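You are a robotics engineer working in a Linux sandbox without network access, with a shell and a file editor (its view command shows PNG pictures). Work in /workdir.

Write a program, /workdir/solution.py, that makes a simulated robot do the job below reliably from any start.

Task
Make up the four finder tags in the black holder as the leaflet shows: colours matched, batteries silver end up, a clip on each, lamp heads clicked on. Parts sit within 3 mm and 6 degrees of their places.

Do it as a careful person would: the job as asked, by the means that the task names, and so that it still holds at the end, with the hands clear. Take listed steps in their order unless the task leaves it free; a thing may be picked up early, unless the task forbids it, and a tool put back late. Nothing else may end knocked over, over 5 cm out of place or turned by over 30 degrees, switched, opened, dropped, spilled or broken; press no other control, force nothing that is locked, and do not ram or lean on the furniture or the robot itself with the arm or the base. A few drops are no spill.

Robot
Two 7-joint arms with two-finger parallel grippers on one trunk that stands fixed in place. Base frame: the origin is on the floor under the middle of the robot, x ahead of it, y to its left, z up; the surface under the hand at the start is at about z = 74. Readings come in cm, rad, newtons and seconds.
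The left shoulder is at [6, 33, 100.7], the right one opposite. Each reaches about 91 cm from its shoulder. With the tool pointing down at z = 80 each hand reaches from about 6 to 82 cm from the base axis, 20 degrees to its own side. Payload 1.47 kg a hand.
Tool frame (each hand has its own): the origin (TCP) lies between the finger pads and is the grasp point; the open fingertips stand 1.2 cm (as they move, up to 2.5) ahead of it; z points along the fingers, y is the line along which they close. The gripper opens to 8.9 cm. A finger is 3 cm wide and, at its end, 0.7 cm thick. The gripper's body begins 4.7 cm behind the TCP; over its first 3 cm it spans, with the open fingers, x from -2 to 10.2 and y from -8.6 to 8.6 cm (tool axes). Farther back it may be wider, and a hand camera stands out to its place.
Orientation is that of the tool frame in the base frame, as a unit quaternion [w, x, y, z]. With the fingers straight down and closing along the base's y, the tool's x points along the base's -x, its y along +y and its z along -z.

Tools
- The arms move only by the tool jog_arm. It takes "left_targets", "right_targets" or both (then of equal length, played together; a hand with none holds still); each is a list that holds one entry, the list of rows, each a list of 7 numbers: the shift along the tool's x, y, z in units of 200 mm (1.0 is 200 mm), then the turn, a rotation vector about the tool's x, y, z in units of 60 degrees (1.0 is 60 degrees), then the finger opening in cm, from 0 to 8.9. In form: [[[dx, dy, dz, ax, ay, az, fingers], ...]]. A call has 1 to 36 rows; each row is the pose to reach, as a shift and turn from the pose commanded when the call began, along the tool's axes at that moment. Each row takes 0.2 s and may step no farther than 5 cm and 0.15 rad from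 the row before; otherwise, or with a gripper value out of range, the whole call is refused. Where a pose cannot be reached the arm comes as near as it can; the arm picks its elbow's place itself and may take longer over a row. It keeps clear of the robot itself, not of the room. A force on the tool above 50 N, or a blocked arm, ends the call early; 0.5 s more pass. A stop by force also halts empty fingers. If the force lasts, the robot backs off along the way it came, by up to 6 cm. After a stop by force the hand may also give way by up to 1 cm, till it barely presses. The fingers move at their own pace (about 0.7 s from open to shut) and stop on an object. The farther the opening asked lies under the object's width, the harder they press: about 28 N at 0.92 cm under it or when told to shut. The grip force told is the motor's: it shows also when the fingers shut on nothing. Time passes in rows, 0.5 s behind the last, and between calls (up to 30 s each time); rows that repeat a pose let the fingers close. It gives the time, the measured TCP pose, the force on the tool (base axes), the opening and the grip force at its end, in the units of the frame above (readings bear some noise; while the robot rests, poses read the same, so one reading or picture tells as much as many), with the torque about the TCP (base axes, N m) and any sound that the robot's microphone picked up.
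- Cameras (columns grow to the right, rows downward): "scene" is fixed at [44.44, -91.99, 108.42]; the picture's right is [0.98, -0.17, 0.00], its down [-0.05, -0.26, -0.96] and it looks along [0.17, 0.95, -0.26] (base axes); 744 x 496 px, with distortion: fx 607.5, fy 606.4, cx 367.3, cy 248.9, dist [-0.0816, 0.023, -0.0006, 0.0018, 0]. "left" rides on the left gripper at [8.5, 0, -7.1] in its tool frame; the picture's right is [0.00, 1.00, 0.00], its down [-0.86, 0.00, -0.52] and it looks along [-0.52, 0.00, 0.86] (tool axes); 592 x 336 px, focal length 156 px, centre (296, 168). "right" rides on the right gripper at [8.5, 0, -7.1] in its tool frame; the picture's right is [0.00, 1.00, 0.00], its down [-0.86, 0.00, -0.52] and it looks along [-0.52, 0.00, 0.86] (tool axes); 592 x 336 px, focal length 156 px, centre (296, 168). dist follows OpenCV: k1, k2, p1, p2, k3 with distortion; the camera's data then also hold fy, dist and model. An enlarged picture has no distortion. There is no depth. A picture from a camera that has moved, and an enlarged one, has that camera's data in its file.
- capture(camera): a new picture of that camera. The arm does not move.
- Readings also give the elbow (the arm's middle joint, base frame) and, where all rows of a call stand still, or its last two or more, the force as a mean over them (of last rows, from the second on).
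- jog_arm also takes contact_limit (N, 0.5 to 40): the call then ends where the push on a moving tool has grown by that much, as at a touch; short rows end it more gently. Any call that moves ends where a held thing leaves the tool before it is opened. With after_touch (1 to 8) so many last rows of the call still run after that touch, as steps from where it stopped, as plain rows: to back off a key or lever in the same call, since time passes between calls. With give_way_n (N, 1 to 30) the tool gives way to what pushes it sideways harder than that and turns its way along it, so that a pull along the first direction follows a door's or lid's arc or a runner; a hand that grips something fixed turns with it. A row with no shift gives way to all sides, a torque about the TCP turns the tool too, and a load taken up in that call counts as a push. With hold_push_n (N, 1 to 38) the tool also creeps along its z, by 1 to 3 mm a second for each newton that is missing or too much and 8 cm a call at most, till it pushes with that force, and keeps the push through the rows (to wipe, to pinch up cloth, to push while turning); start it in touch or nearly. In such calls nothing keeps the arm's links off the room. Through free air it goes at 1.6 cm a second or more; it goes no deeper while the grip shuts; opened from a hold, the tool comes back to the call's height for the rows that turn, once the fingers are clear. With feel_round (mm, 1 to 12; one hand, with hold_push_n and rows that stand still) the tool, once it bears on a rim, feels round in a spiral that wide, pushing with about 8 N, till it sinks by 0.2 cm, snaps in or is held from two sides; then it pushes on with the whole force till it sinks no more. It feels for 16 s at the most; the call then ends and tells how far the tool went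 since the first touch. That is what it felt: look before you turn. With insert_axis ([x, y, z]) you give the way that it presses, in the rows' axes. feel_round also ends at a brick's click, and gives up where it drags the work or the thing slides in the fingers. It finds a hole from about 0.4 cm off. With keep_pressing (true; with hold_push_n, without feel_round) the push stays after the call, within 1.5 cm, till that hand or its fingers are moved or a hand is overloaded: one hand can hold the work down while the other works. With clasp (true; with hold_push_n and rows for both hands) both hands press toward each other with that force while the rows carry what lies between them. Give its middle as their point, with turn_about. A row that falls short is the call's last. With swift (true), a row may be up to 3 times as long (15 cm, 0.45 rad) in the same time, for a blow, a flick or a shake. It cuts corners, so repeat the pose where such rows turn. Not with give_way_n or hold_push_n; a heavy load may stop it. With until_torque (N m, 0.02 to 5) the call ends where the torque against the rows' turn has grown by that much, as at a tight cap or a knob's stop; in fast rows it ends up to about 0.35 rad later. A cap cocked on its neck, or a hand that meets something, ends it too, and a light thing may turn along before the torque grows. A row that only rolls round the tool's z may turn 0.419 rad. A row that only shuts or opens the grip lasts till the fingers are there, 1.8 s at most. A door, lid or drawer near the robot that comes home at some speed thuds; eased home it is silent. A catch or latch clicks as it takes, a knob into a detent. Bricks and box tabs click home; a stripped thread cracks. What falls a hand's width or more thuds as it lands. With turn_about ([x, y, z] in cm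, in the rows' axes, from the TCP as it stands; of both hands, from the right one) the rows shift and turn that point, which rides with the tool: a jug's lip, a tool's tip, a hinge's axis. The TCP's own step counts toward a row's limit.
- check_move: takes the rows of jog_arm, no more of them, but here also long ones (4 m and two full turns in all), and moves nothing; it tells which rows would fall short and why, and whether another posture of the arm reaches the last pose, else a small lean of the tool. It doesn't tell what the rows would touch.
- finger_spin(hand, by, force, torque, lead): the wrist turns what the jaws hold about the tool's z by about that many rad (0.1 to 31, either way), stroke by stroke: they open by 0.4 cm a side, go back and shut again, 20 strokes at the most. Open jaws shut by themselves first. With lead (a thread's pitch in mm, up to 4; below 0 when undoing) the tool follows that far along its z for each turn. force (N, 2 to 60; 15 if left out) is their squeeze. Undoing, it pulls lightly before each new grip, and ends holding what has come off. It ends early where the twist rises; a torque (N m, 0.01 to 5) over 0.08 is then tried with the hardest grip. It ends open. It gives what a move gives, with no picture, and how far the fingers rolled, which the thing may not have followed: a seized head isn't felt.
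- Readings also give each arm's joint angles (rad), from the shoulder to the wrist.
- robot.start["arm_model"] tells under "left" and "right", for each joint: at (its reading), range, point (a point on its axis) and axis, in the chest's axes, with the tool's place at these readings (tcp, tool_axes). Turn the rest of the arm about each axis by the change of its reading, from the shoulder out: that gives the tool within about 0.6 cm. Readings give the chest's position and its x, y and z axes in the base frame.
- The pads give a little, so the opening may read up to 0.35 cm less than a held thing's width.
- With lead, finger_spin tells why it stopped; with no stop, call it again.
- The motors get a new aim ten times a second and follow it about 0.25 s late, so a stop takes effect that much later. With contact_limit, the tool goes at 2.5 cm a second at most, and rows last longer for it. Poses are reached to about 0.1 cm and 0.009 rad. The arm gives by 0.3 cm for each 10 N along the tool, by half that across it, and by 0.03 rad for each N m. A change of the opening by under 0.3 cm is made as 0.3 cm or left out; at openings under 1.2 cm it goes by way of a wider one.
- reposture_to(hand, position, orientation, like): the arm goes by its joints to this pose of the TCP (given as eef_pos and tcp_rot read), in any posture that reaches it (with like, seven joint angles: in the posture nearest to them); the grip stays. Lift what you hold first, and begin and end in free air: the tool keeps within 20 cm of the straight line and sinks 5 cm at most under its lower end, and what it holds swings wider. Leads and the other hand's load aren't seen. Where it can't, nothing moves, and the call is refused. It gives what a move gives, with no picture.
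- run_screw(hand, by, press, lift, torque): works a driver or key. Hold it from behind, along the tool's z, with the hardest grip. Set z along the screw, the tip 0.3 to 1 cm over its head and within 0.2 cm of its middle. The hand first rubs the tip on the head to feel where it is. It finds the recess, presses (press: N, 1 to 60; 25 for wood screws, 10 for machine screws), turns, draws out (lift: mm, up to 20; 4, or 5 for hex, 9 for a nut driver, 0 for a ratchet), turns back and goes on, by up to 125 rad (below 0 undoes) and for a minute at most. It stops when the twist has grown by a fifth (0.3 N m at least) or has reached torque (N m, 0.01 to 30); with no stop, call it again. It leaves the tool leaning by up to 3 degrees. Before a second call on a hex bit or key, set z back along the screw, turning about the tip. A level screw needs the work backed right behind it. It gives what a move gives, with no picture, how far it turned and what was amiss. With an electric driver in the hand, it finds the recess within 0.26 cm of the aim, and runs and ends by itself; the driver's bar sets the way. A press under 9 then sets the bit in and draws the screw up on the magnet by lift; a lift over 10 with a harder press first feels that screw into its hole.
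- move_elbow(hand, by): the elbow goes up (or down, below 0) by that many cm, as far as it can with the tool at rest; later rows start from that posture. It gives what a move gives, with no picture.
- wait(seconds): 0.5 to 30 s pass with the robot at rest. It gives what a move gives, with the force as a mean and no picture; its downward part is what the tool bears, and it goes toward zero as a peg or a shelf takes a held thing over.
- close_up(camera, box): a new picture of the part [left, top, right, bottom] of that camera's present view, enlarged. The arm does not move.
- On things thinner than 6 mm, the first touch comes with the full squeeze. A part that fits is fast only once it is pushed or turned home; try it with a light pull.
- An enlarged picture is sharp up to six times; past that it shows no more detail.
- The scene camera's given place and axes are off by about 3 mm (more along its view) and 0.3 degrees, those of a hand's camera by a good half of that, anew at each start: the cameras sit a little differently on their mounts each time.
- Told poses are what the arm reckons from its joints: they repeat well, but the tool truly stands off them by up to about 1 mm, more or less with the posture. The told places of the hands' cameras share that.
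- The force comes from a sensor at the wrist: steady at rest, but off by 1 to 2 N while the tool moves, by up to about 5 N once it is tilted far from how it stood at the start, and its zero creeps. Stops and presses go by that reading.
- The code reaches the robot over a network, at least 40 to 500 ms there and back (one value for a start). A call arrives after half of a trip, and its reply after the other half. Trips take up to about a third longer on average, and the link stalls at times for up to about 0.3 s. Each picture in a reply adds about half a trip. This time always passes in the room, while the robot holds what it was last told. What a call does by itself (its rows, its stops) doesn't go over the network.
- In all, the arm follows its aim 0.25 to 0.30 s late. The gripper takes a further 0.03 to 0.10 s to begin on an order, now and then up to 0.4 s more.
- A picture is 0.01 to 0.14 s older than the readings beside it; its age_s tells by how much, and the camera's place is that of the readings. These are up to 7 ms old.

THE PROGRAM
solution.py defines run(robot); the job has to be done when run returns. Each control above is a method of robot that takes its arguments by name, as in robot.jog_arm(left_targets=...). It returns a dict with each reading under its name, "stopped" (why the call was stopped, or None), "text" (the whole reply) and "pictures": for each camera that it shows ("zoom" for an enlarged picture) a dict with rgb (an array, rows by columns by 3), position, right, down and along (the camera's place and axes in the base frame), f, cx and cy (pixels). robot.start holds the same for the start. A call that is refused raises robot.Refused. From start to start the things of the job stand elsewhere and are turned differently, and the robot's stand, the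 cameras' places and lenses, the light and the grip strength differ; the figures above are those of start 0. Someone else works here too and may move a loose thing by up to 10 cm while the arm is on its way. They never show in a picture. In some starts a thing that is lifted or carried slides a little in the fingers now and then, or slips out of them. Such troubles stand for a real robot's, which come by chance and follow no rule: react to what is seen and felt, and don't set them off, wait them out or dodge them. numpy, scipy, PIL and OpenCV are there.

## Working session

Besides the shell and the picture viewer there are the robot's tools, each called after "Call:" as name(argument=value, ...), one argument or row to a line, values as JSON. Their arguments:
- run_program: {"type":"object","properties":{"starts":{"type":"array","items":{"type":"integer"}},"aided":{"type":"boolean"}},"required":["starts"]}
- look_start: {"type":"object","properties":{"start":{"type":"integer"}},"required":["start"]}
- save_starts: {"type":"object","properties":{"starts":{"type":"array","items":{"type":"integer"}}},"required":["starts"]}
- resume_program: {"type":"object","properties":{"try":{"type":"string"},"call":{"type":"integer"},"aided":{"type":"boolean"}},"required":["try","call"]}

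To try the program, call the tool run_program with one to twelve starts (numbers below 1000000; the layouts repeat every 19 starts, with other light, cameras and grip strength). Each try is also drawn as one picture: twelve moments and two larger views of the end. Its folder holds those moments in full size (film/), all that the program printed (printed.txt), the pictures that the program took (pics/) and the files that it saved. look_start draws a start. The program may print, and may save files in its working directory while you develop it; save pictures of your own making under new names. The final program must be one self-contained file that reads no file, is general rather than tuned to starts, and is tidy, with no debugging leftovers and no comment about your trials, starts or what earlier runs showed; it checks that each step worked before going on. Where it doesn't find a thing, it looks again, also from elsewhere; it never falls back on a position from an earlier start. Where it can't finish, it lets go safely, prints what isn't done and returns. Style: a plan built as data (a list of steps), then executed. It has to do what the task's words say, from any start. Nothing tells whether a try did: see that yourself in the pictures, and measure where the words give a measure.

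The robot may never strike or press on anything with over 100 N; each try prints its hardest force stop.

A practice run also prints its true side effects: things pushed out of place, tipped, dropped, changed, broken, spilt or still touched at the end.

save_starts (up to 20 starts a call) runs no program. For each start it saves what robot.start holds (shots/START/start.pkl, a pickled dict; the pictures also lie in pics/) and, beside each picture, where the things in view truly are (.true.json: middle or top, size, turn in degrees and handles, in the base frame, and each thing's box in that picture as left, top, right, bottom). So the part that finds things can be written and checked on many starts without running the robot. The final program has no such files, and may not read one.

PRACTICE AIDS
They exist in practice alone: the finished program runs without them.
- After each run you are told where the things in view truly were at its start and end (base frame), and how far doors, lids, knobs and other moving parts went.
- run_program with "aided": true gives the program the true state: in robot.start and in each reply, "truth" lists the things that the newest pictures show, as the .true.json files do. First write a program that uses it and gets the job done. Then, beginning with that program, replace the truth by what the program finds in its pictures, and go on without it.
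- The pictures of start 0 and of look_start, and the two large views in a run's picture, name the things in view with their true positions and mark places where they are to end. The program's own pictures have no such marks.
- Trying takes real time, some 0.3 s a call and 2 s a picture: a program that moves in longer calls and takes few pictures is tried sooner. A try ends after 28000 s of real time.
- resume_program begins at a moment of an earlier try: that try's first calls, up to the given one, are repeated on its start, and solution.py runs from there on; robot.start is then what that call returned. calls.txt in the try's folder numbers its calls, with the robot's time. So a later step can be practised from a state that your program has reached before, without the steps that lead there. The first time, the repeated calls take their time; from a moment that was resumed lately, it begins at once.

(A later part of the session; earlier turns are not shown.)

Call:
run_program(
  starts=[100,101,102,103,104,105,106,107,108,109],
  aided=true,
)

```text
start 100: the program ran to its end; ended at 1178 s after 653 calls; force stops 0; side effects: none; picture: runs/038_start100/film.png
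truly, at the start (base frame, cm): tag barrel middle [40.4, 12.1, 77.2], turned 89.0 degrees; battery middle [46.1, 23.3, 76.7], turned -90.0 degrees; parcel clip middle [43.3, 1.4, 74.4], turned 109.0 degrees; tag barrel middle [35.0, 23.1, 77.2], turned -152.0 degrees; battery middle [46.1, 18.1, 76.7], turned -90.0 degrees; parcel clip middle [36.0, 16.2, 74.4], turned -70.0 degrees; tag barrel middle [38.4, -4.9, 77.2], turned -129.0 degrees; battery middle [46.1, 12.9, 76.7], turned -90.0 degrees; parcel clip middle [59.7, -18.0, 74.4], turned -168.0 degrees; tag barrel middle [32.0, -4.4, 77.2], turned 1.0 degrees; battery middle [46.1, 7.7, 76.7], turned -90.0 degrees; parcel clip middle [32.0, -22.2, 74.4], turned -167.0 degrees; lamp head middle [55.1, -23.8, 75.3], turned -102.0 degrees; lamp head middle [40.0, -25.4, 75.3], turned 125.0 degrees; lamp head middle [34.3, -14.0, 75.3], turned -16.0 degrees; lamp head middle [39.2, -20.0, 75.3], turned -130.0 degrees
truly, at the end (base frame, cm): tag barrel middle [57.1, 10.4, 77.8], turned 83.0 degrees; parcel clip middle [57.0, 10.4, 78.7], turned -91.0 degrees; tag barrel middle [57.1, 4.1, 77.8], turned -152.0 degrees; parcel clip middle [57.0, -2.1, 78.7], turned -89.0 degrees; tag barrel middle [57.1, -2.1, 77.8], turned -129.0 degrees; parcel clip middle [57.0, 4.2, 78.7], turned -91.0 degrees; tag barrel middle [57.2, -8.3, 77.8], turned 11.0 degrees; parcel clip middle [57.0, -8.3, 78.7], turned -89.0 degrees; lamp head middle [57.1, 10.4, 82.5], turned 161.0 degrees; lamp head middle [57.1, 4.1, 82.5], turned 150.0 degrees; lamp head middle [57.1, -2.1, 82.5], turned -150.0 degrees; lamp head middle [57.2, -8.3, 82.5], turned -152.0 degrees; white plug middle [33.6, 48.0, 74.5], turned -180.0 degrees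; yellow plug middle [41.8, 52.7, 74.6], turned -180.0 degrees; green plug middle [37.7, 38.6, 74.5], turned -180.0 degrees; red plug middle [50.0, 51.8, 74.6], turned -180.0 degrees
dropped on purpose: blue barrel; trying again
dropped on purpose: battery; trying again
dropped on purpose: clip; trying again
the blue lamp head has been moved; trying again
dropped on purpose: red lamp head; trying again
All four tags are made up.

start 101: the program ran to its end; ended at 1254 s after 649 calls; force stops 0; side effects: none; picture: runs/038_start101/film.png
truly, at the start (base frame, cm): tag barrel middle [31.9, 27.8, 77.2], turned 158.0 degrees; battery middle [46.1, 18.3, 76.7], turned -90.0 degrees; parcel clip middle [42.5, -4.5, 74.4], turned 100.0 degrees; tag barrel middle [51.1, 3.6, 77.2], turned 143.0 degrees; battery middle [46.1, 13.1, 76.7], turned -90.0 degrees; parcel clip middle [31.6, -11.9, 74.4], turned 15.0 degrees; tag barrel middle [51.1, 13.9, 77.2], turned -82.0 degrees; battery middle [46.1, 7.9, 76.7], turned -90.0 degrees; parcel clip middle [32.5, -20.8, 74.4], turned 118.0 degrees; tag barrel middle [32.9, 14.8, 77.2], turned -175.0 degrees; battery middle [46.1, 2.7, 76.7], turned -90.0 degrees; parcel clip middle [35.1, 5.4, 74.4], turned 58.0 degrees; lamp head middle [52.1, -5.2, 75.3], turned -96.0 degrees; lamp head middle [37.6, -7.6, 75.3], turned -106.0 degrees; lamp head middle [50.2, -18.5, 75.3], turned 65.0 degrees; lamp head middle [39.9, -18.0, 75.3], turned 87.0 degrees
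truly, at the end (base frame, cm): tag barrel middle [57.1, 5.3, 77.8], turned 160.0 degrees; parcel clip middle [57.0, 5.3, 78.7], turned -90.0 degrees; tag barrel middle [57.1, -0.8, 77.8], turned 145.0 degrees; battery middle [57.2, 5.4, 79.6], turned -66.0 degrees; parcel clip middle [57.0, -7.0, 78.7], turned -90.0 degrees; tag barrel middle [57.1, -7.0, 77.8], turned -76.0 degrees; battery middle [57.1, -7.0, 79.6], turned -73.0 degrees; parcel clip middle [57.0, -13.3, 78.7], turned -90.0 degrees; tag barrel middle [57.1, -13.3, 77.8], turned -175.0 degrees; parcel clip middle [56.9, -0.8, 78.7], turned -90.0 degrees; lamp head middle [57.1, 5.3, 82.5], turned 172.0 degrees; lamp head middle [57.1, -0.8, 82.6], turned 75.0 degrees; lamp head middle [57.1, -7.0, 82.5], turned 153.0 degrees; lamp head middle [57.1, -13.3, 82.5], turned -150.0 degrees; white plug middle [33.6, 43.0, 74.5], turned -180.0 degrees; yellow plug middle [41.8, 47.7, 74.6], turned -180.0 degrees
dropped on purpose: green barrel; trying again
dropped on purpose: battery; trying again
dropped on purpose: clip; trying again
dropped on purpose: red lamp head; trying again
All four tags are made up.

start 102: the program ran to its end; ended at 1821 s after 989 calls; force stops 0; side effects: none; picture: runs/038_start102/film.png
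truly, at the start (base frame, cm): tag barrel middle [55.4, 16.6, 77.2], turned 89.0 degrees; battery middle [61.1, 28.3, 76.7], turned -90.0 degrees; parcel clip middle [79.8, -14.4, 74.4], turned -91.0 degrees; tag barrel middle [52.3, 22.6, 77.2], turned 73.0 degrees; battery middle [61.1, 23.1, 76.7], turned -90.0 degrees; parcel clip middle [54.5, -11.5, 74.4], turned -43.0 degrees; tag barrel middle [47.3, -11.9, 77.2], turned -54.0 degrees; battery middle [61.1, 17.9, 76.7], turned -90.0 degrees; parcel clip middle [47.8, 13.4, 74.4], turned 145.0 degrees; tag barrel middle [54.1, -6.1, 77.2], turned 119.0 degrees; battery middle [61.1, 12.7, 76.7], turned -90.0 degrees; parcel clip middle [66.9, -2.3, 74.4], turned -14.0 degrees; lamp head middle [47.7, -21.2, 75.3], turned -166.0 degrees; lamp head middle [77.0, -19.6, 75.3], turned 10.0 degrees; lamp head middle [66.4, 4.5, 75.3], turned -82.0 degrees; lamp head middle [55.7, 1.3, 75.3], turned -116.0 degrees
truly, at the end (base frame, cm): tag barrel middle [72.1, 15.3, 77.8], turned 89.0 degrees; parcel clip middle [72.0, 2.9, 78.7], turned -90.0 degrees; tag barrel middle [72.1, 9.1, 77.8], turned 73.0 degrees; parcel clip middle [72.0, 9.1, 78.7], turned -89.0 degrees; tag barrel middle [72.1, 2.9, 77.8], turned -46.0 degrees; parcel clip middle [72.0, -3.2, 78.7], turned -91.0 degrees; tag barrel middle [72.1, -3.3, 77.8], turned 119.0 degrees; parcel clip middle [72.0, 15.3, 78.7], turned -89.0 degrees; lamp head middle [72.1, 15.3, 82.5], turned 120.0 degrees; lamp head middle [72.1, 9.1, 82.5], turned 155.0 degrees; lamp head middle [72.1, 2.9, 82.5], turned -175.0 degrees; lamp head middle [72.1, -3.3, 82.5], turned -86.0 degrees; tag leaflet middle [88.8, 13.1, 87.3], turned -93.0 degrees; green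 plug middle [52.7, 43.6, 74.5], turned -180.0 degrees
dropped on purpose: green barrel; trying again
it is not clear how the battery is held; trying again
dropped on purpose: battery; trying again
dropped on purpose: blue lamp head; trying again
dropped on purpose: clip; trying again
All four tags are made up.

start 103: the program ran to its end; ended at 1260 s after 681 calls; force stops 0; side effects: none; picture: runs/038_start103/film.png
truly, at the start (base frame, cm): tag barrel middle [65.5, 23.0, 77.2], turned -23.0 degrees; battery middle [51.1, 18.3, 76.7], turned -90.0 degrees; parcel clip middle [61.1, 16.3, 74.4], turned 153.0 degrees; tag barrel middle [48.8, -5.4, 77.2], turned 175.0 degrees; battery middle [51.1, 13.1, 76.7], turned -90.0 degrees; parcel clip middle [41.7, -20.8, 74.4], turned 136.0 degrees; tag barrel middle [56.2, 8.7, 77.2], turned -77.0 degrees; battery middle [51.1, 7.9, 76.7], turned -90.0 degrees; parcel clip middle [41.6, 2.7, 74.4], turned 177.0 degrees; tag barrel middle [40.7, 12.0, 77.2], turned -153.0 degrees; battery middle [51.1, 2.7, 76.7], turned -90.0 degrees; parcel clip middle [51.8, -32.2, 74.4], turned -40.0 degrees; lamp head middle [57.5, -16.0, 75.3], turned 49.0 degrees; lamp head middle [58.3, -32.6, 75.3], turned 98.0 degrees; lamp head middle [42.9, -30.6, 75.3], turned 129.0 degrees; lamp head middle [64.2, -29.6, 75.3], turned -53.0 degrees
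truly, at the end (base frame, cm): tag barrel middle [62.1, 5.3, 77.8], turned -23.0 degrees; parcel clip middle [61.9, 5.3, 78.7], turned -91.0 degrees; tag barrel middle [62.1, -0.8, 77.8], turned 174.0 degrees; parcel clip middle [62.0, -7.1, 78.7], turned -90.0 degrees; tag barrel middle [62.1, -7.1, 77.8], turned -77.0 degrees; parcel clip middle [62.0, -0.9, 78.7], turned -89.0 degrees; tag barrel middle [62.1, -13.3, 77.8], turned -89.0 degrees; parcel clip middle [62.0, -13.2, 78.7], turned -89.0 degrees; lamp head middle [62.1, 5.3, 82.5], turned -172.0 degrees; lamp head middle [62.1, -0.8, 82.5], turned 150.0 degrees; lamp head middle [62.2, -7.1, 82.6], turned 164.0 degrees; lamp head middle [62.1, -13.3, 82.5], turned -95.0 degrees; white plug middle [38.6, 43.0, 74.5], turned -180.0 degrees; yellow plug middle [46.8, 47.7, 74.6], turned -180.0 degrees; green plug middle [42.7, 33.6, 74.5], turned -180.0 degrees; red plug middle [55.0, 46.8, 74.6], turned -180.0 degrees
dropped on purpose: blue barrel; trying again
the right arm fell short; trying again
dropped on purpose: battery; trying again
dropped on purpose: clip; trying again
dropped on purpose: red lamp head; trying again
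All four tags are made up.

start 104: the program ran to its end; ended at 1285 s after 606 calls; force stops 0; side effects: none; picture: runs/038_start104/film.png
truly, at the start (base frame, cm): tag barrel middle [49.7, 4.5, 77.2], turned 86.0 degrees; battery middle [51.1, 23.3, 76.7], turned -90.0 degrees; parcel clip middle [56.2, 13.4, 74.4], turned 102.0 degrees; tag barrel middle [67.8, 18.0, 77.2], turned -160.0 degrees; battery middle [51.1, 18.1, 76.7], turned -90.0 degrees; parcel clip middle [57.8, -11.0, 74.4], turned 24.0 degrees; tag barrel middle [43.9, -9.8, 77.2], turned -88.0 degrees; battery middle [51.1, 12.9, 76.7], turned -90.0 degrees; parcel clip middle [39.6, -1.9, 74.4], turned -46.0 degrees; tag barrel middle [54.8, 32.3, 77.2], turned -29.0 degrees; battery middle [51.1, 7.7, 76.7], turned -90.0 degrees; parcel clip middle [59.0, 8.1, 75.8], turned -42.0 degrees; lamp head middle [42.7, -16.4, 75.3], turned -163.0 degrees; lamp head middle [62.2, -20.2, 75.3], turned -121.0 degrees; lamp head middle [42.9, 11.2, 75.3], turned -158.0 degrees; lamp head middle [55.1, 0.4, 75.3], turned -100.0 degrees
truly, at the end (base frame, cm): tag barrel middle [62.1, 10.3, 77.8], turned -154.0 degrees; battery middle [62.1, 10.2, 79.6], turned -82.0 degrees; parcel clip middle [62.0, 4.2, 78.7], turned -91.0 degrees; tag barrel middle [62.1, 4.2, 77.8], turned -174.0 degrees; battery middle [62.1, 4.2, 79.6], turned -95.0 degrees; parcel clip middle [62.0, -2.0, 78.7], turned -91.0 degrees; tag barrel middle [62.1, -2.0, 77.8], turned -87.0 degrees; battery middle [62.0, -2.0, 79.6], turned -74.0 degrees; parcel clip middle [62.0, 10.3, 78.7], turned -89.0 degrees; tag barrel middle [62.1, -8.3, 77.8], turned -38.0 degrees; battery middle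 [62.1, -8.3, 79.6], turned -78.0 degrees; parcel clip middle [41.6, -8.2, 75.4], turned 119.0 degrees; lamp head middle [42.7, -16.4, 75.3], turned -163.0 degrees; lamp head middle [62.2, -20.2, 75.3], turned -121.0 degrees; lamp head middle [42.9, 11.2, 75.3], turned -158.0 degrees; lamp head middle [55.1, 0.4, 75.3], turned -100.0 degrees
dropped on purpose: clip; trying again
dropped on purpose: yellow barrel; trying again
the left arm was stopped: stopped in row 7 (left hand): the held thing left the tool; the commanded ; trying again
dropped on purpose: battery; trying again
the right arm fell short; trying again
the right arm fell short; trying again
the right arm fell short; trying again
the right arm fell short; trying again
there is no way to take a clip for the blue tag; trying again
there is no way to take a clip for the blue tag; trying again
there is no way to take a clip for the blue tag; trying again
there is no way to take a clip for the blue tag; trying again
there is no way to take a clip for the blue tag
Not done: lamp head of the red tag, lamp head of the yellow tag, lamp head of the green tag, clip of the blue tag, lamp head of the blue tag
cut by the dev guard

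start 105: the program ran to its end; ended at 1090 s after 599 calls; force stops 0; side effects: none; picture: runs/038_start105/film.png
truly, at the start (base frame, cm): tag barrel middle [42.7, 25.4, 77.2], turned -136.0 degrees; battery middle [51.1, 18.3, 76.7], turned -90.0 degrees; parcel clip middle [59.7, -16.2, 75.2], turned -63.0 degrees; tag barrel middle [39.8, 6.6, 77.2], turned 121.0 degrees; battery middle [51.1, 13.1, 76.7], turned -90.0 degrees; parcel clip middle [40.0, -11.7, 74.4], turned -26.0 degrees; tag barrel middle [58.1, 19.4, 77.2], turned 155.0 degrees; battery middle [51.1, 7.9, 76.7], turned -90.0 degrees; parcel clip middle [41.7, -18.2, 74.4], turned 60.0 degrees; tag barrel middle [47.1, 11.4, 77.2], turned 132.0 degrees; battery middle [51.1, 2.7, 76.7], turned -90.0 degrees; parcel clip middle [61.3, -28.0, 74.4], turned 82.0 degrees; lamp head middle [42.6, -4.1, 75.3], turned 49.0 degrees; lamp head middle [49.9, -5.6, 75.3], turned -46.0 degrees; lamp head middle [34.7, -3.4, 75.3], turned -143.0 degrees; lamp head middle [68.7, -25.1, 75.3], turned -135.0 degrees
truly, at the end (base frame, cm): tag barrel middle [62.1, 5.3, 77.8], turned -135.0 degrees; parcel clip middle [61.9, -13.3, 78.7], turned -89.0 degrees; tag barrel middle [62.1, -0.9, 77.8], turned 121.0 degrees; battery middle [62.1, -0.9, 79.6], turned -92.0 degrees; parcel clip middle [62.0, 5.3, 78.7], turned -90.0 degrees; tag barrel middle [62.1, -7.1, 77.8], turned 143.0 degrees; parcel clip middle [62.0, -0.9, 78.7], turned -89.0 degrees; tag barrel middle [62.1, -13.3, 77.8], turned 132.0 degrees; parcel clip middle [61.9, -7.1, 78.7], turned -91.0 degrees; lamp head middle [62.1, 5.3, 82.5], turned -135.0 degrees; lamp head middle [62.1, -0.9, 82.5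], turned -166.0 degrees; lamp head middle [62.1, -7.1, 82.5], turned 162.0 degrees; lamp head middle [62.1, -13.3, 82.6], turned 164.0 degrees; white plug middle [38.6, 43.0, 74.5], turned -180.0 degrees; yellow plug middle [46.8, 47.7, 74.6], turned -180.0 degrees; tag leaflet middle [77.3, 6.0, 87.3], turned -78.0 degrees
dropped on purpose: green barrel; trying again
dropped on purpose: battery; trying again
dropped on purpose: clip; trying again
dropped on purpose: green lamp head; trying again
All four tags are made up.

start 106: the program ran to its end; ended at 1710 s after 809 calls; force stops 0; side effects: none; picture: runs/038_start106/film.png
truly, at the start (base frame, cm): tag barrel middle [39.1, 19.5, 77.2], turned -77.0 degrees; battery middle [46.1, 18.3, 76.7], turned -90.0 degrees; parcel clip middle [53.9, -11.8, 75.8], turned -73.0 degrees; tag barrel middle [31.9, -5.8, 77.2], turned -112.0 degrees; battery middle [46.1, 13.1, 76.7], turned -90.0 degrees; parcel clip middle [35.8, -21.4, 74.4], turned 46.0 degrees; tag barrel middle [43.7, 25.1, 77.2], turned -95.0 degrees; battery middle [46.1, 7.9, 76.7], turned -90.0 degrees; parcel clip middle [51.3, 7.4, 74.4], turned -175.0 degrees; tag barrel middle [34.3, 0.6, 77.2], turned 15.0 degrees; battery middle [46.1, 2.7, 76.7], turned -90.0 degrees; parcel clip middle [63.1, -29.9, 74.4], turned -69.0 degrees; lamp head middle [46.2, -31.0, 75.3], turned 65.0 degrees; lamp head middle [41.3, 5.8, 75.3], turned 137.0 degrees; lamp head middle [49.6, -24.4, 75.3], turned -90.0 degrees; lamp head middle [46.1, -4.5, 75.3], turned 170.0 degrees
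truly, at the end (base frame, cm): tag barrel middle [57.1, 5.3, 77.8], turned -88.0 degrees; parcel clip middle [57.0, -7.0, 78.7], turned -90.0 degrees; tag barrel middle [57.1, -0.9, 77.8], turned -113.0 degrees; parcel clip middle [57.0, -13.3, 78.7], turned -91.0 degrees; tag barrel middle [57.1, -7.1, 77.8], turned -95.0 degrees; battery middle [57.1, -7.1, 79.6], turned -80.0 degrees; parcel clip middle [57.0, -0.8, 78.7], turned -90.0 degrees; tag barrel middle [57.1, -13.3, 77.8], turned 31.0 degrees; parcel clip middle [57.0, 5.4, 78.7], turned -91.0 degrees; lamp head middle [57.1, 5.3, 82.5], turned 134.0 degrees; lamp head middle [57.1, -0.9, 82.5], turned 75.0 degrees; lamp head middle [57.1, -7.1, 82.5], turned 161.0 degrees; lamp head middle [57.1, -13.3, 82.5], turned -161.0 degrees; white plug middle [33.6, 43.0, 74.5], turned -180.0 degrees; yellow plug middle [41.8, 47.7, 74.6], turned -180.0 degrees; green plug middle [37.7, 33.6, 74.5], turned -180.0 degrees
dropped on purpose: red barrel; trying again
the left arm was stopped: stopped in row 7 (left hand): the held thing left the tool; the commanded ; trying again
dropped on purpose: battery; trying again
dropped on purpose: clip; trying again
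the blue lamp head has been moved; trying again
dropped on purpose: yellow lamp head; trying again
All four tags are made up.

start 107: the program ran to its end; ended at 905 s after 476 calls; force stops 0; side effects: none; picture: runs/038_start107/film.png
truly, at the start (base frame, cm): tag barrel middle [42.1, 25.8, 77.2], turned 83.0 degrees; battery middle [46.1, 13.3, 76.7], turned -90.0 degrees; parcel clip middle [49.8, -9.5, 74.4], turned -109.0 degrees; tag barrel middle [41.5, -5.3, 77.2], turned -7.0 degrees; battery middle [46.1, 8.1, 76.7], turned -90.0 degrees; parcel clip middle [39.2, -33.8, 74.4], turned -88.0 degrees; tag barrel middle [50.3, -14.7, 77.2], turned 122.0 degrees; battery middle [46.1, 2.9, 76.7], turned -90.0 degrees; parcel clip middle [51.7, -28.0, 74.4], turned 143.0 degrees; tag barrel middle [41.7, 20.3, 77.2], turned 59.0 degrees; battery middle [46.1, -2.3, 76.7], turned -90.0 degrees; parcel clip middle [58.2, -29.6, 74.4], turned -5.0 degrees; lamp head middle [34.3, -19.6, 75.3], turned -129.0 degrees; lamp head middle [33.6, -25.9, 75.3], turned 93.0 degrees; lamp head middle [34.0, 0.7, 75.3], turned -40.0 degrees; lamp head middle [39.7, -13.5, 75.3], turned 154.0 degrees
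truly, at the end (base frame, cm): tag barrel middle [57.1, 0.3, 77.8], turned 83.0 degrees; battery middle [57.1, 0.3, 79.6], turned -74.0 degrees; parcel clip middle [57.0, 0.3, 78.7], turned -89.0 degrees; tag barrel middle [57.1, -5.9, 77.8], turned -7.0 degrees; battery middle [57.1, -5.9, 79.6], turned -54.0 degrees; parcel clip middle [35.0, 13.3, 75.4], turned -161.0 degrees; tag barrel middle [57.1, -12.1, 77.8], turned 123.0 degrees; battery middle [57.2, -12.1, 79.6], turned -75.0 degrees; parcel clip middle [57.0, -12.1, 78.7], turned -91.0 degrees; tag barrel middle [57.1, -18.3, 77.8], turned -154.0 degrees; battery middle [57.1, -18.3, 79.6], turned -113.0 degrees; parcel clip middle [57.0, -5.8, 78.7], turned -89.0 degrees; lamp head middle [34.3, -19.6, 75.3], turned -129.0 degrees; lamp head middle [33.6, -25.9, 75.3], turned 93.0 degrees; lamp head middle [34.0, 0.7, 75.3], turned -40.0 degrees; lamp head middle [39.7, -13.5, 75.3], turned 154.0 degrees
dropped on purpose: blue barrel; trying again
dropped on purpose: battery; trying again
dropped on purpose: clip; trying again
the right arm fell short; trying again
the right arm fell short; trying again
the right arm fell short; trying again
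the right arm fell short; trying again
the right arm fell short
Not done: lamp head of the red tag, lamp head of the yellow tag, lamp head of the green tag, clip of the blue tag, lamp head of the blue tag
cut by the dev guard

start 108: the program ran to its end; ended at 1317 s after 694 calls; force stops 0; side effects: none; picture: runs/038_start108/film.png
truly, at the start (base frame, cm): tag barrel middle [46.8, 45.6, 77.2], turned -162.0 degrees; battery middle [51.1, 28.3, 76.7], turned -90.0 degrees; parcel clip middle [35.6, 24.0, 74.4], turned 35.0 degrees; tag barrel middle [64.0, 29.0, 77.2], turned -164.0 degrees; battery middle [51.1, 23.1, 76.7], turned -90.0 degrees; parcel clip middle [58.2, 27.2, 74.4], turned 61.0 degrees; tag barrel middle [54.1, 38.6, 77.2], turned 95.0 degrees; battery middle [51.1, 17.9, 76.7], turned -90.0 degrees; parcel clip middle [41.9, -0.1, 74.4], turned -7.0 degrees; tag barrel middle [42.9, 17.2, 77.2], turned -76.0 degrees; battery middle [51.1, 12.7, 76.7], turned -90.0 degrees; parcel clip middle [54.6, 6.4, 74.4], turned 170.0 degrees; lamp head middle [56.2, -10.5, 75.3], turned -136.0 degrees; lamp head middle [48.5, 5.5, 75.3], turned -173.0 degrees; lamp head middle [49.7, -19.8, 75.3], turned 160.0 degrees; lamp head middle [39.6, -12.2, 75.3], turned 160.0 degrees
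truly, at the end (base frame, cm): tag barrel middle [62.1, 15.3, 77.8], turned -162.0 degrees; parcel clip middle [62.0, 9.0, 78.7], turned -91.0 degrees; tag barrel middle [62.1, 9.1, 77.8], turned -164.0 degrees; parcel clip middle [62.0, -3.4, 78.7], turned -89.0 degrees; tag barrel middle [62.1, 2.9, 77.8], turned 112.0 degrees; parcel clip middle [62.0, 15.3, 78.7], turned -91.0 degrees; tag barrel middle [62.2, -3.3, 77.8], turned 118.0 degrees; parcel clip middle [62.0, 2.8, 78.7], turned -89.0 degrees; lamp head middle [62.1, 15.3, 82.5], turned 74.0 degrees; lamp head middle [62.1, 9.1, 82.5], turned 4.0 degrees; lamp head middle [62.1, 2.9, 82.5], turned -162.0 degrees; lamp head middle [62.2, -3.4, 82.6], turned -150.0 degrees; tag leaflet middle [81.1, 8.3, 87.3], turned -79.0 degrees; steel roller middle [55.7, -40.0, 76.4], turned 0.0 degrees
dropped on purpose: blue barrel; trying again
dropped on purpose: battery; trying again
dropped on purpose: clip; trying again
dropped on purpose: yellow lamp head; trying again
All four tags are made up.

start 109: the program ran to its end; ended at 1150 s after 560 calls; force stops 0; side effects: none; picture: runs/038_start109/film.png
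truly, at the start (base frame, cm): tag barrel middle [37.0, -5.4, 77.2], turned 113.0 degrees; battery middle [46.1, 8.3, 76.7], turned -90.0 degrees; parcel clip middle [40.1, -32.2, 74.4], turned -106.0 degrees; tag barrel middle [52.0, 13.0, 77.2], turned 6.0 degrees; battery middle [46.1, 3.1, 76.7], turned -90.0 degrees; parcel clip middle [56.6, 5.2, 74.4], turned 56.0 degrees; tag barrel middle [46.3, 16.3, 77.2], turned -117.0 degrees; battery middle [46.1, -2.1, 76.7], turned -90.0 degrees; parcel clip middle [42.6, -13.6, 74.4], turned 18.0 degrees; tag barrel middle [37.3, 4.1, 77.2], turned -171.0 degrees; battery middle [46.1, -7.3, 76.7], turned -90.0 degrees; parcel clip middle [31.9, -37.7, 74.4], turned 10.0 degrees; lamp head middle [49.8, -7.1, 75.3], turned 79.0 degrees; lamp head middle [36.2, -15.3, 75.3], turned -32.0 degrees; lamp head middle [37.6, -26.8, 75.3], turned -173.0 degrees; lamp head middle [49.2, -14.3, 75.3], turned -72.0 degrees
truly, at the end (base frame, cm): tag barrel middle [57.1, -4.7, 77.8], turned 113.0 degrees; parcel clip middle [57.0, -17.1, 78.7], turned -91.0 degrees; tag barrel middle [57.1, -10.9, 77.8], turned 6.0 degrees; parcel clip middle [57.0, -4.7, 78.7], turned -91.0 degrees; tag barrel middle [57.1, -17.1, 77.8], turned -125.0 degrees; parcel clip middle [57.0, -10.8, 78.7], turned -88.0 degrees; tag barrel middle [57.1, -23.3, 77.8], turned -170.0 degrees; battery middle [57.2, -23.3, 79.6], turned -98.0 degrees; parcel clip middle [57.0, -23.3, 78.7], turned -91.0 degrees; lamp head middle [57.1, -4.7, 82.6], turned 27.0 degrees; lamp head middle [57.1, -10.9, 82.5], turned -105.0 degrees; lamp head middle [57.1, -17.1, 82.6], turned -164.0 degrees; lamp head middle [57.1, -23.4, 82.6], turned 180.0 degrees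; steel roller middle [50.8, -60.0, 76.4], turned 0.0 degrees; brake roller middle [56.5, -60.0, 76.4], turned 0.0 degrees; tag leaflet middle [77.2, -3.4, 87.3], turned -101.0 degrees
dropped on purpose: green barrel; trying again
dropped on purpose: battery; trying again
dropped on purpose: clip; trying again
dropped on purpose: red lamp head; trying again
All four tags are made up.
```

```bash
cd /workdir && grep -n 'MOVE\|TROUBLE\|DROP\|inspect\|not easy\|fell short\|PUSH\|swing' runs/038_start107/log.txt | sed -n '/DROP clip/,$p' | cut -c1-230; echo; grep -n 'MOVE\|TROUBLE\|DROP\|inspect\|not easy\|fell short\|PUSH\|swing' runs/038_start104/log.txt | cut -c1-230 | tail -62
```

```text
579:DROP clip 2 [42.87 -29.16 82.44]z[0.131 -0.249 -0.960]x[0.971 -0.163 0.174]
580:TROUBLE dropped on purpose: clip 
589:  not easy None [4.8]
590:  not easy None [4.8]
596:inspect clip 0.632 [42.64 -28.27 75.39]z[-0.920 0.351 -0.172]x[0.386 0.888 -0.250]
597:  not easy None [5.0]
598:MOVE blue clip right aside 5.042 [41.97 -27.71 78.03]z[0.163 -0.056 -0.985]x[0.356 0.935 0.006] lean 180.000 0.900 spin 0.000
625:inspect clip 0.827 [35.26 -6.435 75.29]z[0.473 0.881 -0.004]x[0.740 -0.400 -0.540]
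626:  not easy None [3.1]
627:MOVE blue clip right aside 6.486 [35.77 -5.638 77.07]z[-0.115 -0.294 -0.949]x[0.460 0.831 -0.313] lean 72.000 0.900 spin 55.000
653:inspect clip 0.000 None
662:  not easy None [3.1]
668:inspect clip 0.770 [31.26 13.77 75.22]z[-0.926 0.379 -0.000]x[0.310 0.757 -0.575]
669:  not easy None [3.2]
670:MOVE blue clip right aside 6.467 [30.45 14.25 77.00]z[0.286 -0.118 -0.951]x[-0.880 0.360 -0.309] lean 72.000 0.900 spin 55.000
684:  fell short; swing
686:  swing refused
687:  swing refused
688:  swing refused
690:TROUBLE the right arm fell short 
694:  fell short; swing
696:  swing refused
697:  swing refused
698:  swing refused
700:TROUBLE the right arm fell short 
704:  fell short; swing
706:  swing refused
707:  swing refused
708:  swing refused
710:TROUBLE the right arm fell short 
714:  fell short; swing
716:  swing refused
717:  swing refused
718:  swing refused
720:TROUBLE the right arm fell short 
724:  fell short; swing
726:  swing refused
727:  swing refused
728:  swing refused
730:TROUBLE the right arm fell short 
731:HOPELESS the right arm fell short
735:  fell short; swing
737:  swing refused
738:  swing refused
739:  swing refused

444:TROUBLE dropped on purpose: battery 
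454:MOVE red battery left fit 0.273 [50.74 23.42 79.73]z[0.149 -0.097 -0.984]x[0.853 -0.491 0.178] lean 10.000 0.900 spin 0.000
499:inspect clip 0.887 [39.98 -1.489 74.71]z[0.486 0.471 0.736]x[-0.529 -0.512 0.676]
500:MOVE red clip right fit 3.620 [40.16 -1.308 76.85]z[-0.007 -0.007 -1.000]x[0.718 0.695 -0.010] lean 42.000 0.900 spin 0.000
558:inspect clip 0.818 [55.35 13.81 74.88]z[-0.664 -0.127 0.737]x[0.726 0.126 0.676]
559:MOVE yellow clip right fit 3.946 [55.13 13.42 76.99]z[-0.007 0.184 -0.983]x[-1.000 0.014 0.010] lean 42.000 0.900 spin 15.000
608:  not easy None [0, 4.6]
609:  not easy None [0, 4.6]
610:  not easy None [0, 4.6]
616:inspect clip 0.761 [56.08 7.585 74.70]z[0.002 -0.000 -1.000]x[0.104 0.995 0.000]
617:  not easy None [0, 4.3]
618:MOVE green clip right aside 4.347 [56.13 8.133 78.38]z[0.002 -0.000 -1.000]x[0.104 0.995 0.000] lean 180.000 0.900 spin 0.000
644:inspect clip 0.750 [40.01 18.01 74.70]z[-0.002 0.005 -1.000]x[0.018 1.000 0.005]
645:  not easy None [0, 3.8]
646:MOVE green clip right aside 3.832 [40.06 20.64 78.05]z[-0.002 0.005 -1.000]x[0.018 1.000 0.005] lean 180.000 0.900 spin 0.000
671:inspect clip 0.713 [39.97 17.99 74.72]z[-0.004 0.080 -0.997]x[-0.005 0.997 0.080]
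672:  not easy None [0, 3.8]
673:MOVE green clip right aside 8.051 [39.99 17.18 77.81]z[-0.006 0.568 -0.823]x[0.002 -0.823 -0.568] lean 150.000 0.900 spin 0.000
686:  fell short; swing
688:  swing refused
691:TROUBLE the right arm fell short 
708:inspect clip 0.704 [43.18 -7.323 74.72]z[0.001 0.001 -1.000]x[-0.860 -0.510 -0.002]
709:  not easy None [0, 3.8]
710:MOVE green clip right aside 7.632 [43.67 -7.039 77.86]z[-0.429 -0.254 -0.867]x[0.746 0.442 -0.499] lean 150.000 0.900 spin 0.000
724:  fell short; swing
726:  swing refused
729:TROUBLE the right arm fell short 
748:inspect clip 0.685 [43.10 -7.370 74.72]z[-0.000 0.002 -1.000]x[-0.867 -0.498 -0.001]
749:  not easy None [0, 3.8]
750:MOVE green clip right aside 7.640 [43.59 -7.095 77.86]z[-0.434 -0.247 -0.866]x[0.751 0.432 -0.499] lean 150.000 0.900 spin 0.000
765:  fell short; swing
767:  swing refused
770:TROUBLE the right arm fell short 
787:inspect clip 0.655 [43.18 -7.283 74.72]z[0.001 0.000 -1.000]x[-0.857 -0.516 -0.001]
788:  not easy None [0, 3.8]
789:MOVE green clip right aside 7.635 [43.66 -6.993 77.86]z[-0.427 -0.258 -0.867]x[0.743 0.447 -0.499] lean 150.000 0.900 spin 0.000
803:  fell short; swing
805:  swing refused
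806:  swing refused
809:TROUBLE the right arm fell short 
833:inspect clip 0.661 [40.60 19.23 74.76]z[0.000 -0.001 -1.000]x[-0.487 -0.873 0.001]
834:  not easy None [0, 3.8]
835:MOVE green clip left aside 8.252 [40.87 19.72 77.89]z[-0.243 -0.437 -0.866]x[0.422 0.756 -0.501] lean 150.000 0.900 spin 0.000
864:inspect clip 0.785 [42.25 -7.870 75.44]z[0.872 0.489 0.000]x[0.005 -0.009 -1.000]
865:  not easy None [0, 2.4]
866:PUSH green clip left 8.521 [56.52 -7.271 76.58]z[0.000 0.000 -1.000]x[1.000 -0.000 0.000] [-0.000 -5.500 0.000]
878:inspect clip 0.841 [57.63 -14.91 74.73]z[-0.208 0.646 0.735]x[0.220 -0.701 0.679]
879:MOVE green clip right fit 3.982 [57.54 -14.66 76.87]z[0.008 -0.011 -1.000]x[-0.303 0.953 -0.013] lean 42.000 0.900 spin 0.000
927:  not easy None [2.3]
928:TROUBLE there is no way to take a clip for the blue tag 
934:inspect clip 0.723 [42.29 -7.782 75.58]z[0.871 0.491 0.002]x[0.007 -0.008 -1.000]
935:  not easy None [2.2]
936:TROUBLE there is no way to take a clip for the blue tag 
942:inspect clip 0.735 [42.28 -7.768 75.60]z[0.871 0.492 0.002]x[0.007 -0.009 -1.000]
943:  not easy None [2.2]
944:TROUBLE there is no way to take a clip for the blue tag 
950:inspect clip 0.729 [42.28 -7.776 75.60]z[0.870 0.493 0.002]x[0.006 -0.006 -1.000]
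951:  not easy None [2.1]
952:TROUBLE there is no way to take a clip for the blue tag 
958:inspect clip 0.720 [42.29 -7.774 75.60]z[0.871 0.492 0.003]x[0.007 -0.008 -1.000]
959:  not easy None [2.2]
960:TROUBLE there is no way to take a clip for the blue tag 
```

```bash
cd /workdir && sed -n '670,705p' runs/038_start107/log.txt | cut -c1-420; echo; sed -n '673,708p' runs/038_start104/log.txt | cut -c1-420
```

```text
MOVE blue clip right aside 6.467 [30.45 14.25 77.00]z[0.286 -0.118 -0.951]x[-0.880 0.360 -0.309] lean 72.000 0.900 spin 55.000
   #415 jog r 22  t 836.400 [29.21, 14.09, 82.15] w 3.670 g 0.100 F [-0.5, 0.1, -0.6] q [1.07, 0.39, 0.16, 2.0, -0.53, 0.83, -0.74]  
   #416 jog r 5  t 838.300 [30.52, 14.18, 81.47] w 3.670 g 0.000 F [-0.7, 0.2, -0.1] q [0.99, 0.43, 0.22, 1.96, -0.55, 0.84, -1.17]  
   view 157 f 156
   view 158 f 728
track clip 0.734 263.026 [0.186 -0.070 0.019] 0.174
   #419 jog r 2  t 840.500 [30.69, 14.09, 81.04] w 3.670 g 0.200 F [-0.8, 0.2, -0.1] q [0.99, 0.44, 0.21, 1.96, -0.56, 0.84, -1.16]  
   #420 jog r 11 {'contact_limit': 6} t 843.600 [30.65, 14.08, 77.01] w 3.670 g 0.100 F [-0.3, 0.3, 0.1] q [1.01, 0.52, 0.19, 1.96, -0.61, 0.77, -1.1]  
   view 159 f 626
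track clip 0.804 236.374 [0.013 0.040 0.015] 1.122
   #422 jog r 2  t 846.300 [30.65, 14.09, 77.04] w 2.550 g 16.000 F [-0.3, 0.1, -0.2] q [1.01, 0.52, 0.19, 1.96, -0.61, 0.77, -1.1]  
   view 160 f 649
load clip 0.806 173.912 [-0.119 0.154 -0.370] [-14.71 0.536 5.242] true-est(tool) [0.201 -0.107 -0.013] tilt 90 vs 89.4
   #424 jog r 23  t 854.200 [32.79, 14.98, 78.64] w 2.550 g 16.100 F [-0.2, 0.3, -0.2] q [1.33, 0.62, -0.08, 1.79, -0.68, 1.0, 0.03]  right hand out of reach, approached as far as the arm can: row 12 (row 12: the arm would meet the other arm; short by 0.3 cm and 0.14 rad)
  fell short; swing
   #425 jog r 5  t 855.400 [32.78, 14.98, 78.64] w 2.550 g 15.700 F [-0.5, 0.2, -0.2] q [1.33, 0.62, -0.08, 1.79, -0.68, 1.0, 0.03]  right hand out of reach, approached as far as the arm can: row 1 (row 1: the arm would meet the other arm; short by 3.7 cm and 0.0 rad)
  swing refused
  swing refused
  swing refused
   #429 jog r 22  t 857.700 [32.78, 14.98, 78.64] w 2.550 g 16.000 F [-0.4, 0.2, -0.4] q [1.33, 0.62, -0.08, 1.79, -0.68, 1.0, 0.03]  right hand out of reach, approached as far as the arm can: row 1 (row 1: the arm would meet the other arm; short by 0.2 cm and 0.105 rad)
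TROUBLE the right arm fell short 
   #430 jog r 2  t 858.900 [32.78, 14.98, 78.64] w 2.550 g 16.000 F [-0.3, 0.0, -0.3] q [1.33, 0.62, -0.08, 1.79, -0.68, 1.0, 0.03]  
   #431 jog r 8  t 860.000 [32.78, 14.98, 78.64] w 2.550 g 16.000 F [-0.3, 0.0, -0.3] q [1.33, 0.62, -0.08, 1.79, -0.68, 1.0, 0.03]  right hand out of reach, approached as far as the arm can: row 1 (row 1: the arm would meet the other arm; short by 0.4 cm and 0.0 rad)
   #432 jog r 22  t 861.300 [32.78, 14.98, 78.65] w 2.550 g 15.800 F [-0.3, -0.1, -0.4] q [1.33, 0.62, -0.08, 1.79, -0.68, 1.0, 0.03]  right hand out of reach, approached as far as the arm can: row 1 (row 1: the arm would meet the other arm; short by 0.2 cm and 0.105 rad)
  fell short; swing
   #433 jog r 5  t 862.500 [32.78, 14.98, 78.64] w 2.550 g 15.900 F [-0.5, -0.2, -0.4] q [1.33, 0.62, -0.08, 1.79, -0.68, 1.0, 0.03]  right hand out of reach, approached as far as the arm can: row 1 (row 1: the arm would meet the other arm; short by 3.7 cm and 0.0 rad)
  swing refused
  swing refused
  swing refused
   #437 jog r 22  t 864.600 [32.78, 14.98, 78.64] w 2.550 g 16.200 F [-0.3, 0.1, -0.6] q [1.33, 0.62, -0.08, 1.79, -0.68, 1.0, 0.03]  right hand out of reach, approached as far as the arm can: row 1 (row 1: the arm would meet the other arm; short by 0.2 cm and 0.105 rad)
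TROUBLE the right arm fell short 
   #438 jog r 2  t 865.900 [32.78, 14.98, 78.64] w 2.550 g 16.300 F [-0.5, 0.0, -0.2] q [1.33, 0.62, -0.08, 1.79, -0.68, 1.0, 0.03]  
   #439 jog r 8  t 867.000 [32.78, 14.98, 78.64] w 2.550 g 16.500 F [-0.2, 0.0, -0.3] q [1.33, 0.62, -0.08, 1.79, -0.68, 1.0, 0.03]  right hand out of reach, approached as far as the arm can: row 1 (row 1: the arm would meet the other arm; short by 0.4 cm and 0.0 rad)
   #440 jog r 22  t 868.400 [32.79, 14.98, 78.64] w 2.550 g 16.200 F [-0.3, -0.3, -0.5] q [1.33, 0.62, -0.08, 1.79, -0.68, 1.0, 0.03]  right hand out of reach, approached as far as the arm can: row 1 (row 1: the arm would meet the other arm; short by 0.2 cm and 0.105 rad)
  fell short; swing
   #441 jog r 5  t 869.500 [32.78, 14.98, 78.65] w 2.550 g 16.200 F [-0.4, 0.0, -0.3] q [1.33, 0.62, -0.08, 1.79, -0.68, 1.0, 0.03]  right hand out of reach, approached as far as the arm can: row 1 (row 1: the arm would meet the other arm; short by 3.7 cm and 0.0 rad)

MOVE green clip right aside 8.051 [39.99 17.18 77.81]z[-0.006 0.568 -0.823]x[0.002 -0.823 -0.568] lean 150.000 0.900 spin 0.000
   #407 jog r 18  t 737.000 [39.97, 17.16, 82.33] w 1.800 g 0.000 F [-0.5, 1.2, 0.5] q [0.62, 0.47, 0.35, 2.04, 0.9, 0.26, 1.63]  
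   view 149 f 156
   view 150 f 759
track clip 0.793 237.783 [0.081 0.232 0.065] 4.147
   #410 jog r 2  t 738.600 [40.06, 17.57, 81.94] w 1.800 g 0.100 F [0.2, 0.7, 0.3] q [0.73, 0.48, 0.24, 2.01, 0.74, 0.31, 1.8]  
   #411 jog r 11 {'contact_limit': 6} t 741.500 [40.07, 17.57, 77.87] w 1.800 g 0.000 F [-0.3, 0.6, 0.1] q [0.69, 0.58, 0.29, 1.99, 0.8, 0.24, 1.71]  
   view 151 f 709
track clip 0.787 193.751 [-0.019 -0.014 0.006] 0.412
   #413 jog r 2  t 743.000 [40.09, 17.58, 77.9] w 1.010 g 28.500 F [-0.4, 0.7, 0.5] q [0.69, 0.58, 0.29, 1.99, 0.8, 0.24, 1.71]  
   view 152 f 734
load clip 0.577 176.628 [-0.014 0.011 0.001] [0.876 0.147 1.270] true-est(tool) [0.193 -0.003 -0.081] tilt 180 vs 179.9
   #415 jog r 21  t 747.800 [38.27, 19.01, 79.41] w 1.010 g 28.200 F [0.1, 0.6, 0.0] q [1.47, 0.96, -0.28, 1.3, -0.61, 1.29, 2.08]  right hand out of reach, approached as far as the arm can: row 19 (row 19: the arm would meet the other arm; short by 0.1 cm and 0.087 rad)
  fell short; swing
   #416 jog r 5  t 749.800 [40.08, 18.55, 92.74] w 1.010 g 27.900 F [0.1, 1.4, 0.0] q [1.34, 0.77, -0.16, 1.17, -0.58, 1.51, 1.85]  
  swing refused
   #418 rep r 0  t 751.300 [38.11, 19.15, 104.68] w 1.010 g 28.100 F [0.0, 1.5, -0.1] q [1.38, 0.67, -0.01, 1.15, -0.96, 1.72, 1.93]  
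   #419 jog r 12  t 753.300 [38.13, 19.12, 96.57] w 1.010 g 27.800 F [-0.4, 1.1, 0.7] q [1.2, 0.73, 0.25, 1.27, -1.09, 1.7, 2.11]  right hand out of reach, approached as far as the arm can: row 4 (row 4: the arm would meet the other arm; short by 1.0 cm and 0.0 rad)
TROUBLE the right arm fell short 
   #420 jog r 2  t 754.300 [38.12, 19.12, 96.59] w 1.010 g 27.400 F [-0.2, 1.2, 0.5] q [1.2, 0.73, 0.25, 1.27, -1.09, 1.7, 2.11]  
   #421 jog r 8  t 756.600 [38.11, 19.1, 99.54] w 1.010 g 27.700 F [0.0, 0.8, 0.6] q [1.21, 0.7, 0.25, 1.23, -1.09, 1.73, 2.06]  
   #422 jog r 18  t 761.100 [41.56, -8.41, 80.78] w 1.010 g 27.900 F [-0.4, 0.8, 0.4] q [0.23, 0.16, 0.37, 2.38, -0.1, 0.62, 0.14]  
   view 153 f 559
load clip 0.625 169.676 [-0.026 0.001 0.015] [-0.127 -0.182 -0.611] true-est(tool) [0.082 0.025 -0.056] tilt 149 vs 149.6
   #424 jog r 3  t 764.900 [41.55, -8.27, 79.54] w 1.010 g 27.600 F [-0.2, 0.8, 0.3] q [0.23, 0.19, 0.37, 2.38, -0.12, 0.58, 0.15]  
   #425 jog r 8 {'contact_limit': 4} t 767.200 [41.62, -8.29, 78.4] w 1.010 g 27.900 F [-0.1, 0.9, 0.3] q [0.24, 0.22, 0.36, 2.38, -0.14, 0.55, 0.17]  
   #426 jog r 2  t 768.400 [41.62, -8.29, 78.41] w 1.800 g 0.100 F [-0.2, 0.9, 0.4] q [0.24, 0.22, 0.36, 2.38, -0.14, 0.55, 0.17]  
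   #427 jog r 6  t 770.200 [41.59, -8.23, 83.95] w 1.800 g 0.000 F [0.0, 0.8, 0.3] q [0.22, 0.08, 0.39, 2.35, -0.04, 0.71, 0.1]  
   #428 jog r 7  t 772.800 [40.06, -8.1, 89.45] w 1.800 g 0.100 F [0.2, 1.1, 0.3] q [0.21, 0.13, 0.36, 2.09, 0.12, 1.18, 0.51]  
   view 154 f 711
   #430 jog r 2  t 774.500 [40.06, -8.09, 92.81] w 1.800 g 0.000 F [0.1, 1.0, -0.1] q [0.21, 0.08, 0.36, 2.04, 0.13, 1.28, 0.51]  
   #431 rep r 0  t 776.200 [32.37, -8.04, 97.82] w 1.800 g 0.100 F [0.1, 0.9, 0.2] q [0.86, -0.55, 0.03, 2.59, -0.33, 0.9, 1.07]  
   #432 jog r 5  t 777.900 [32.38, -8.06, 85.61] w 1.800 g 0.100 F [-0.4, 1.1, 0.6] q [0.73, -0.3, 0.11, 2.77, -0.51, 0.48, 1.27]  
   view 155 f 766
  tail 0 26.651 26.651
inspect clip 0.704 [43.18 -7.323 74.72]z[0.001 0.001 -1.000]x[-0.860 -0.510 -0.002]
```

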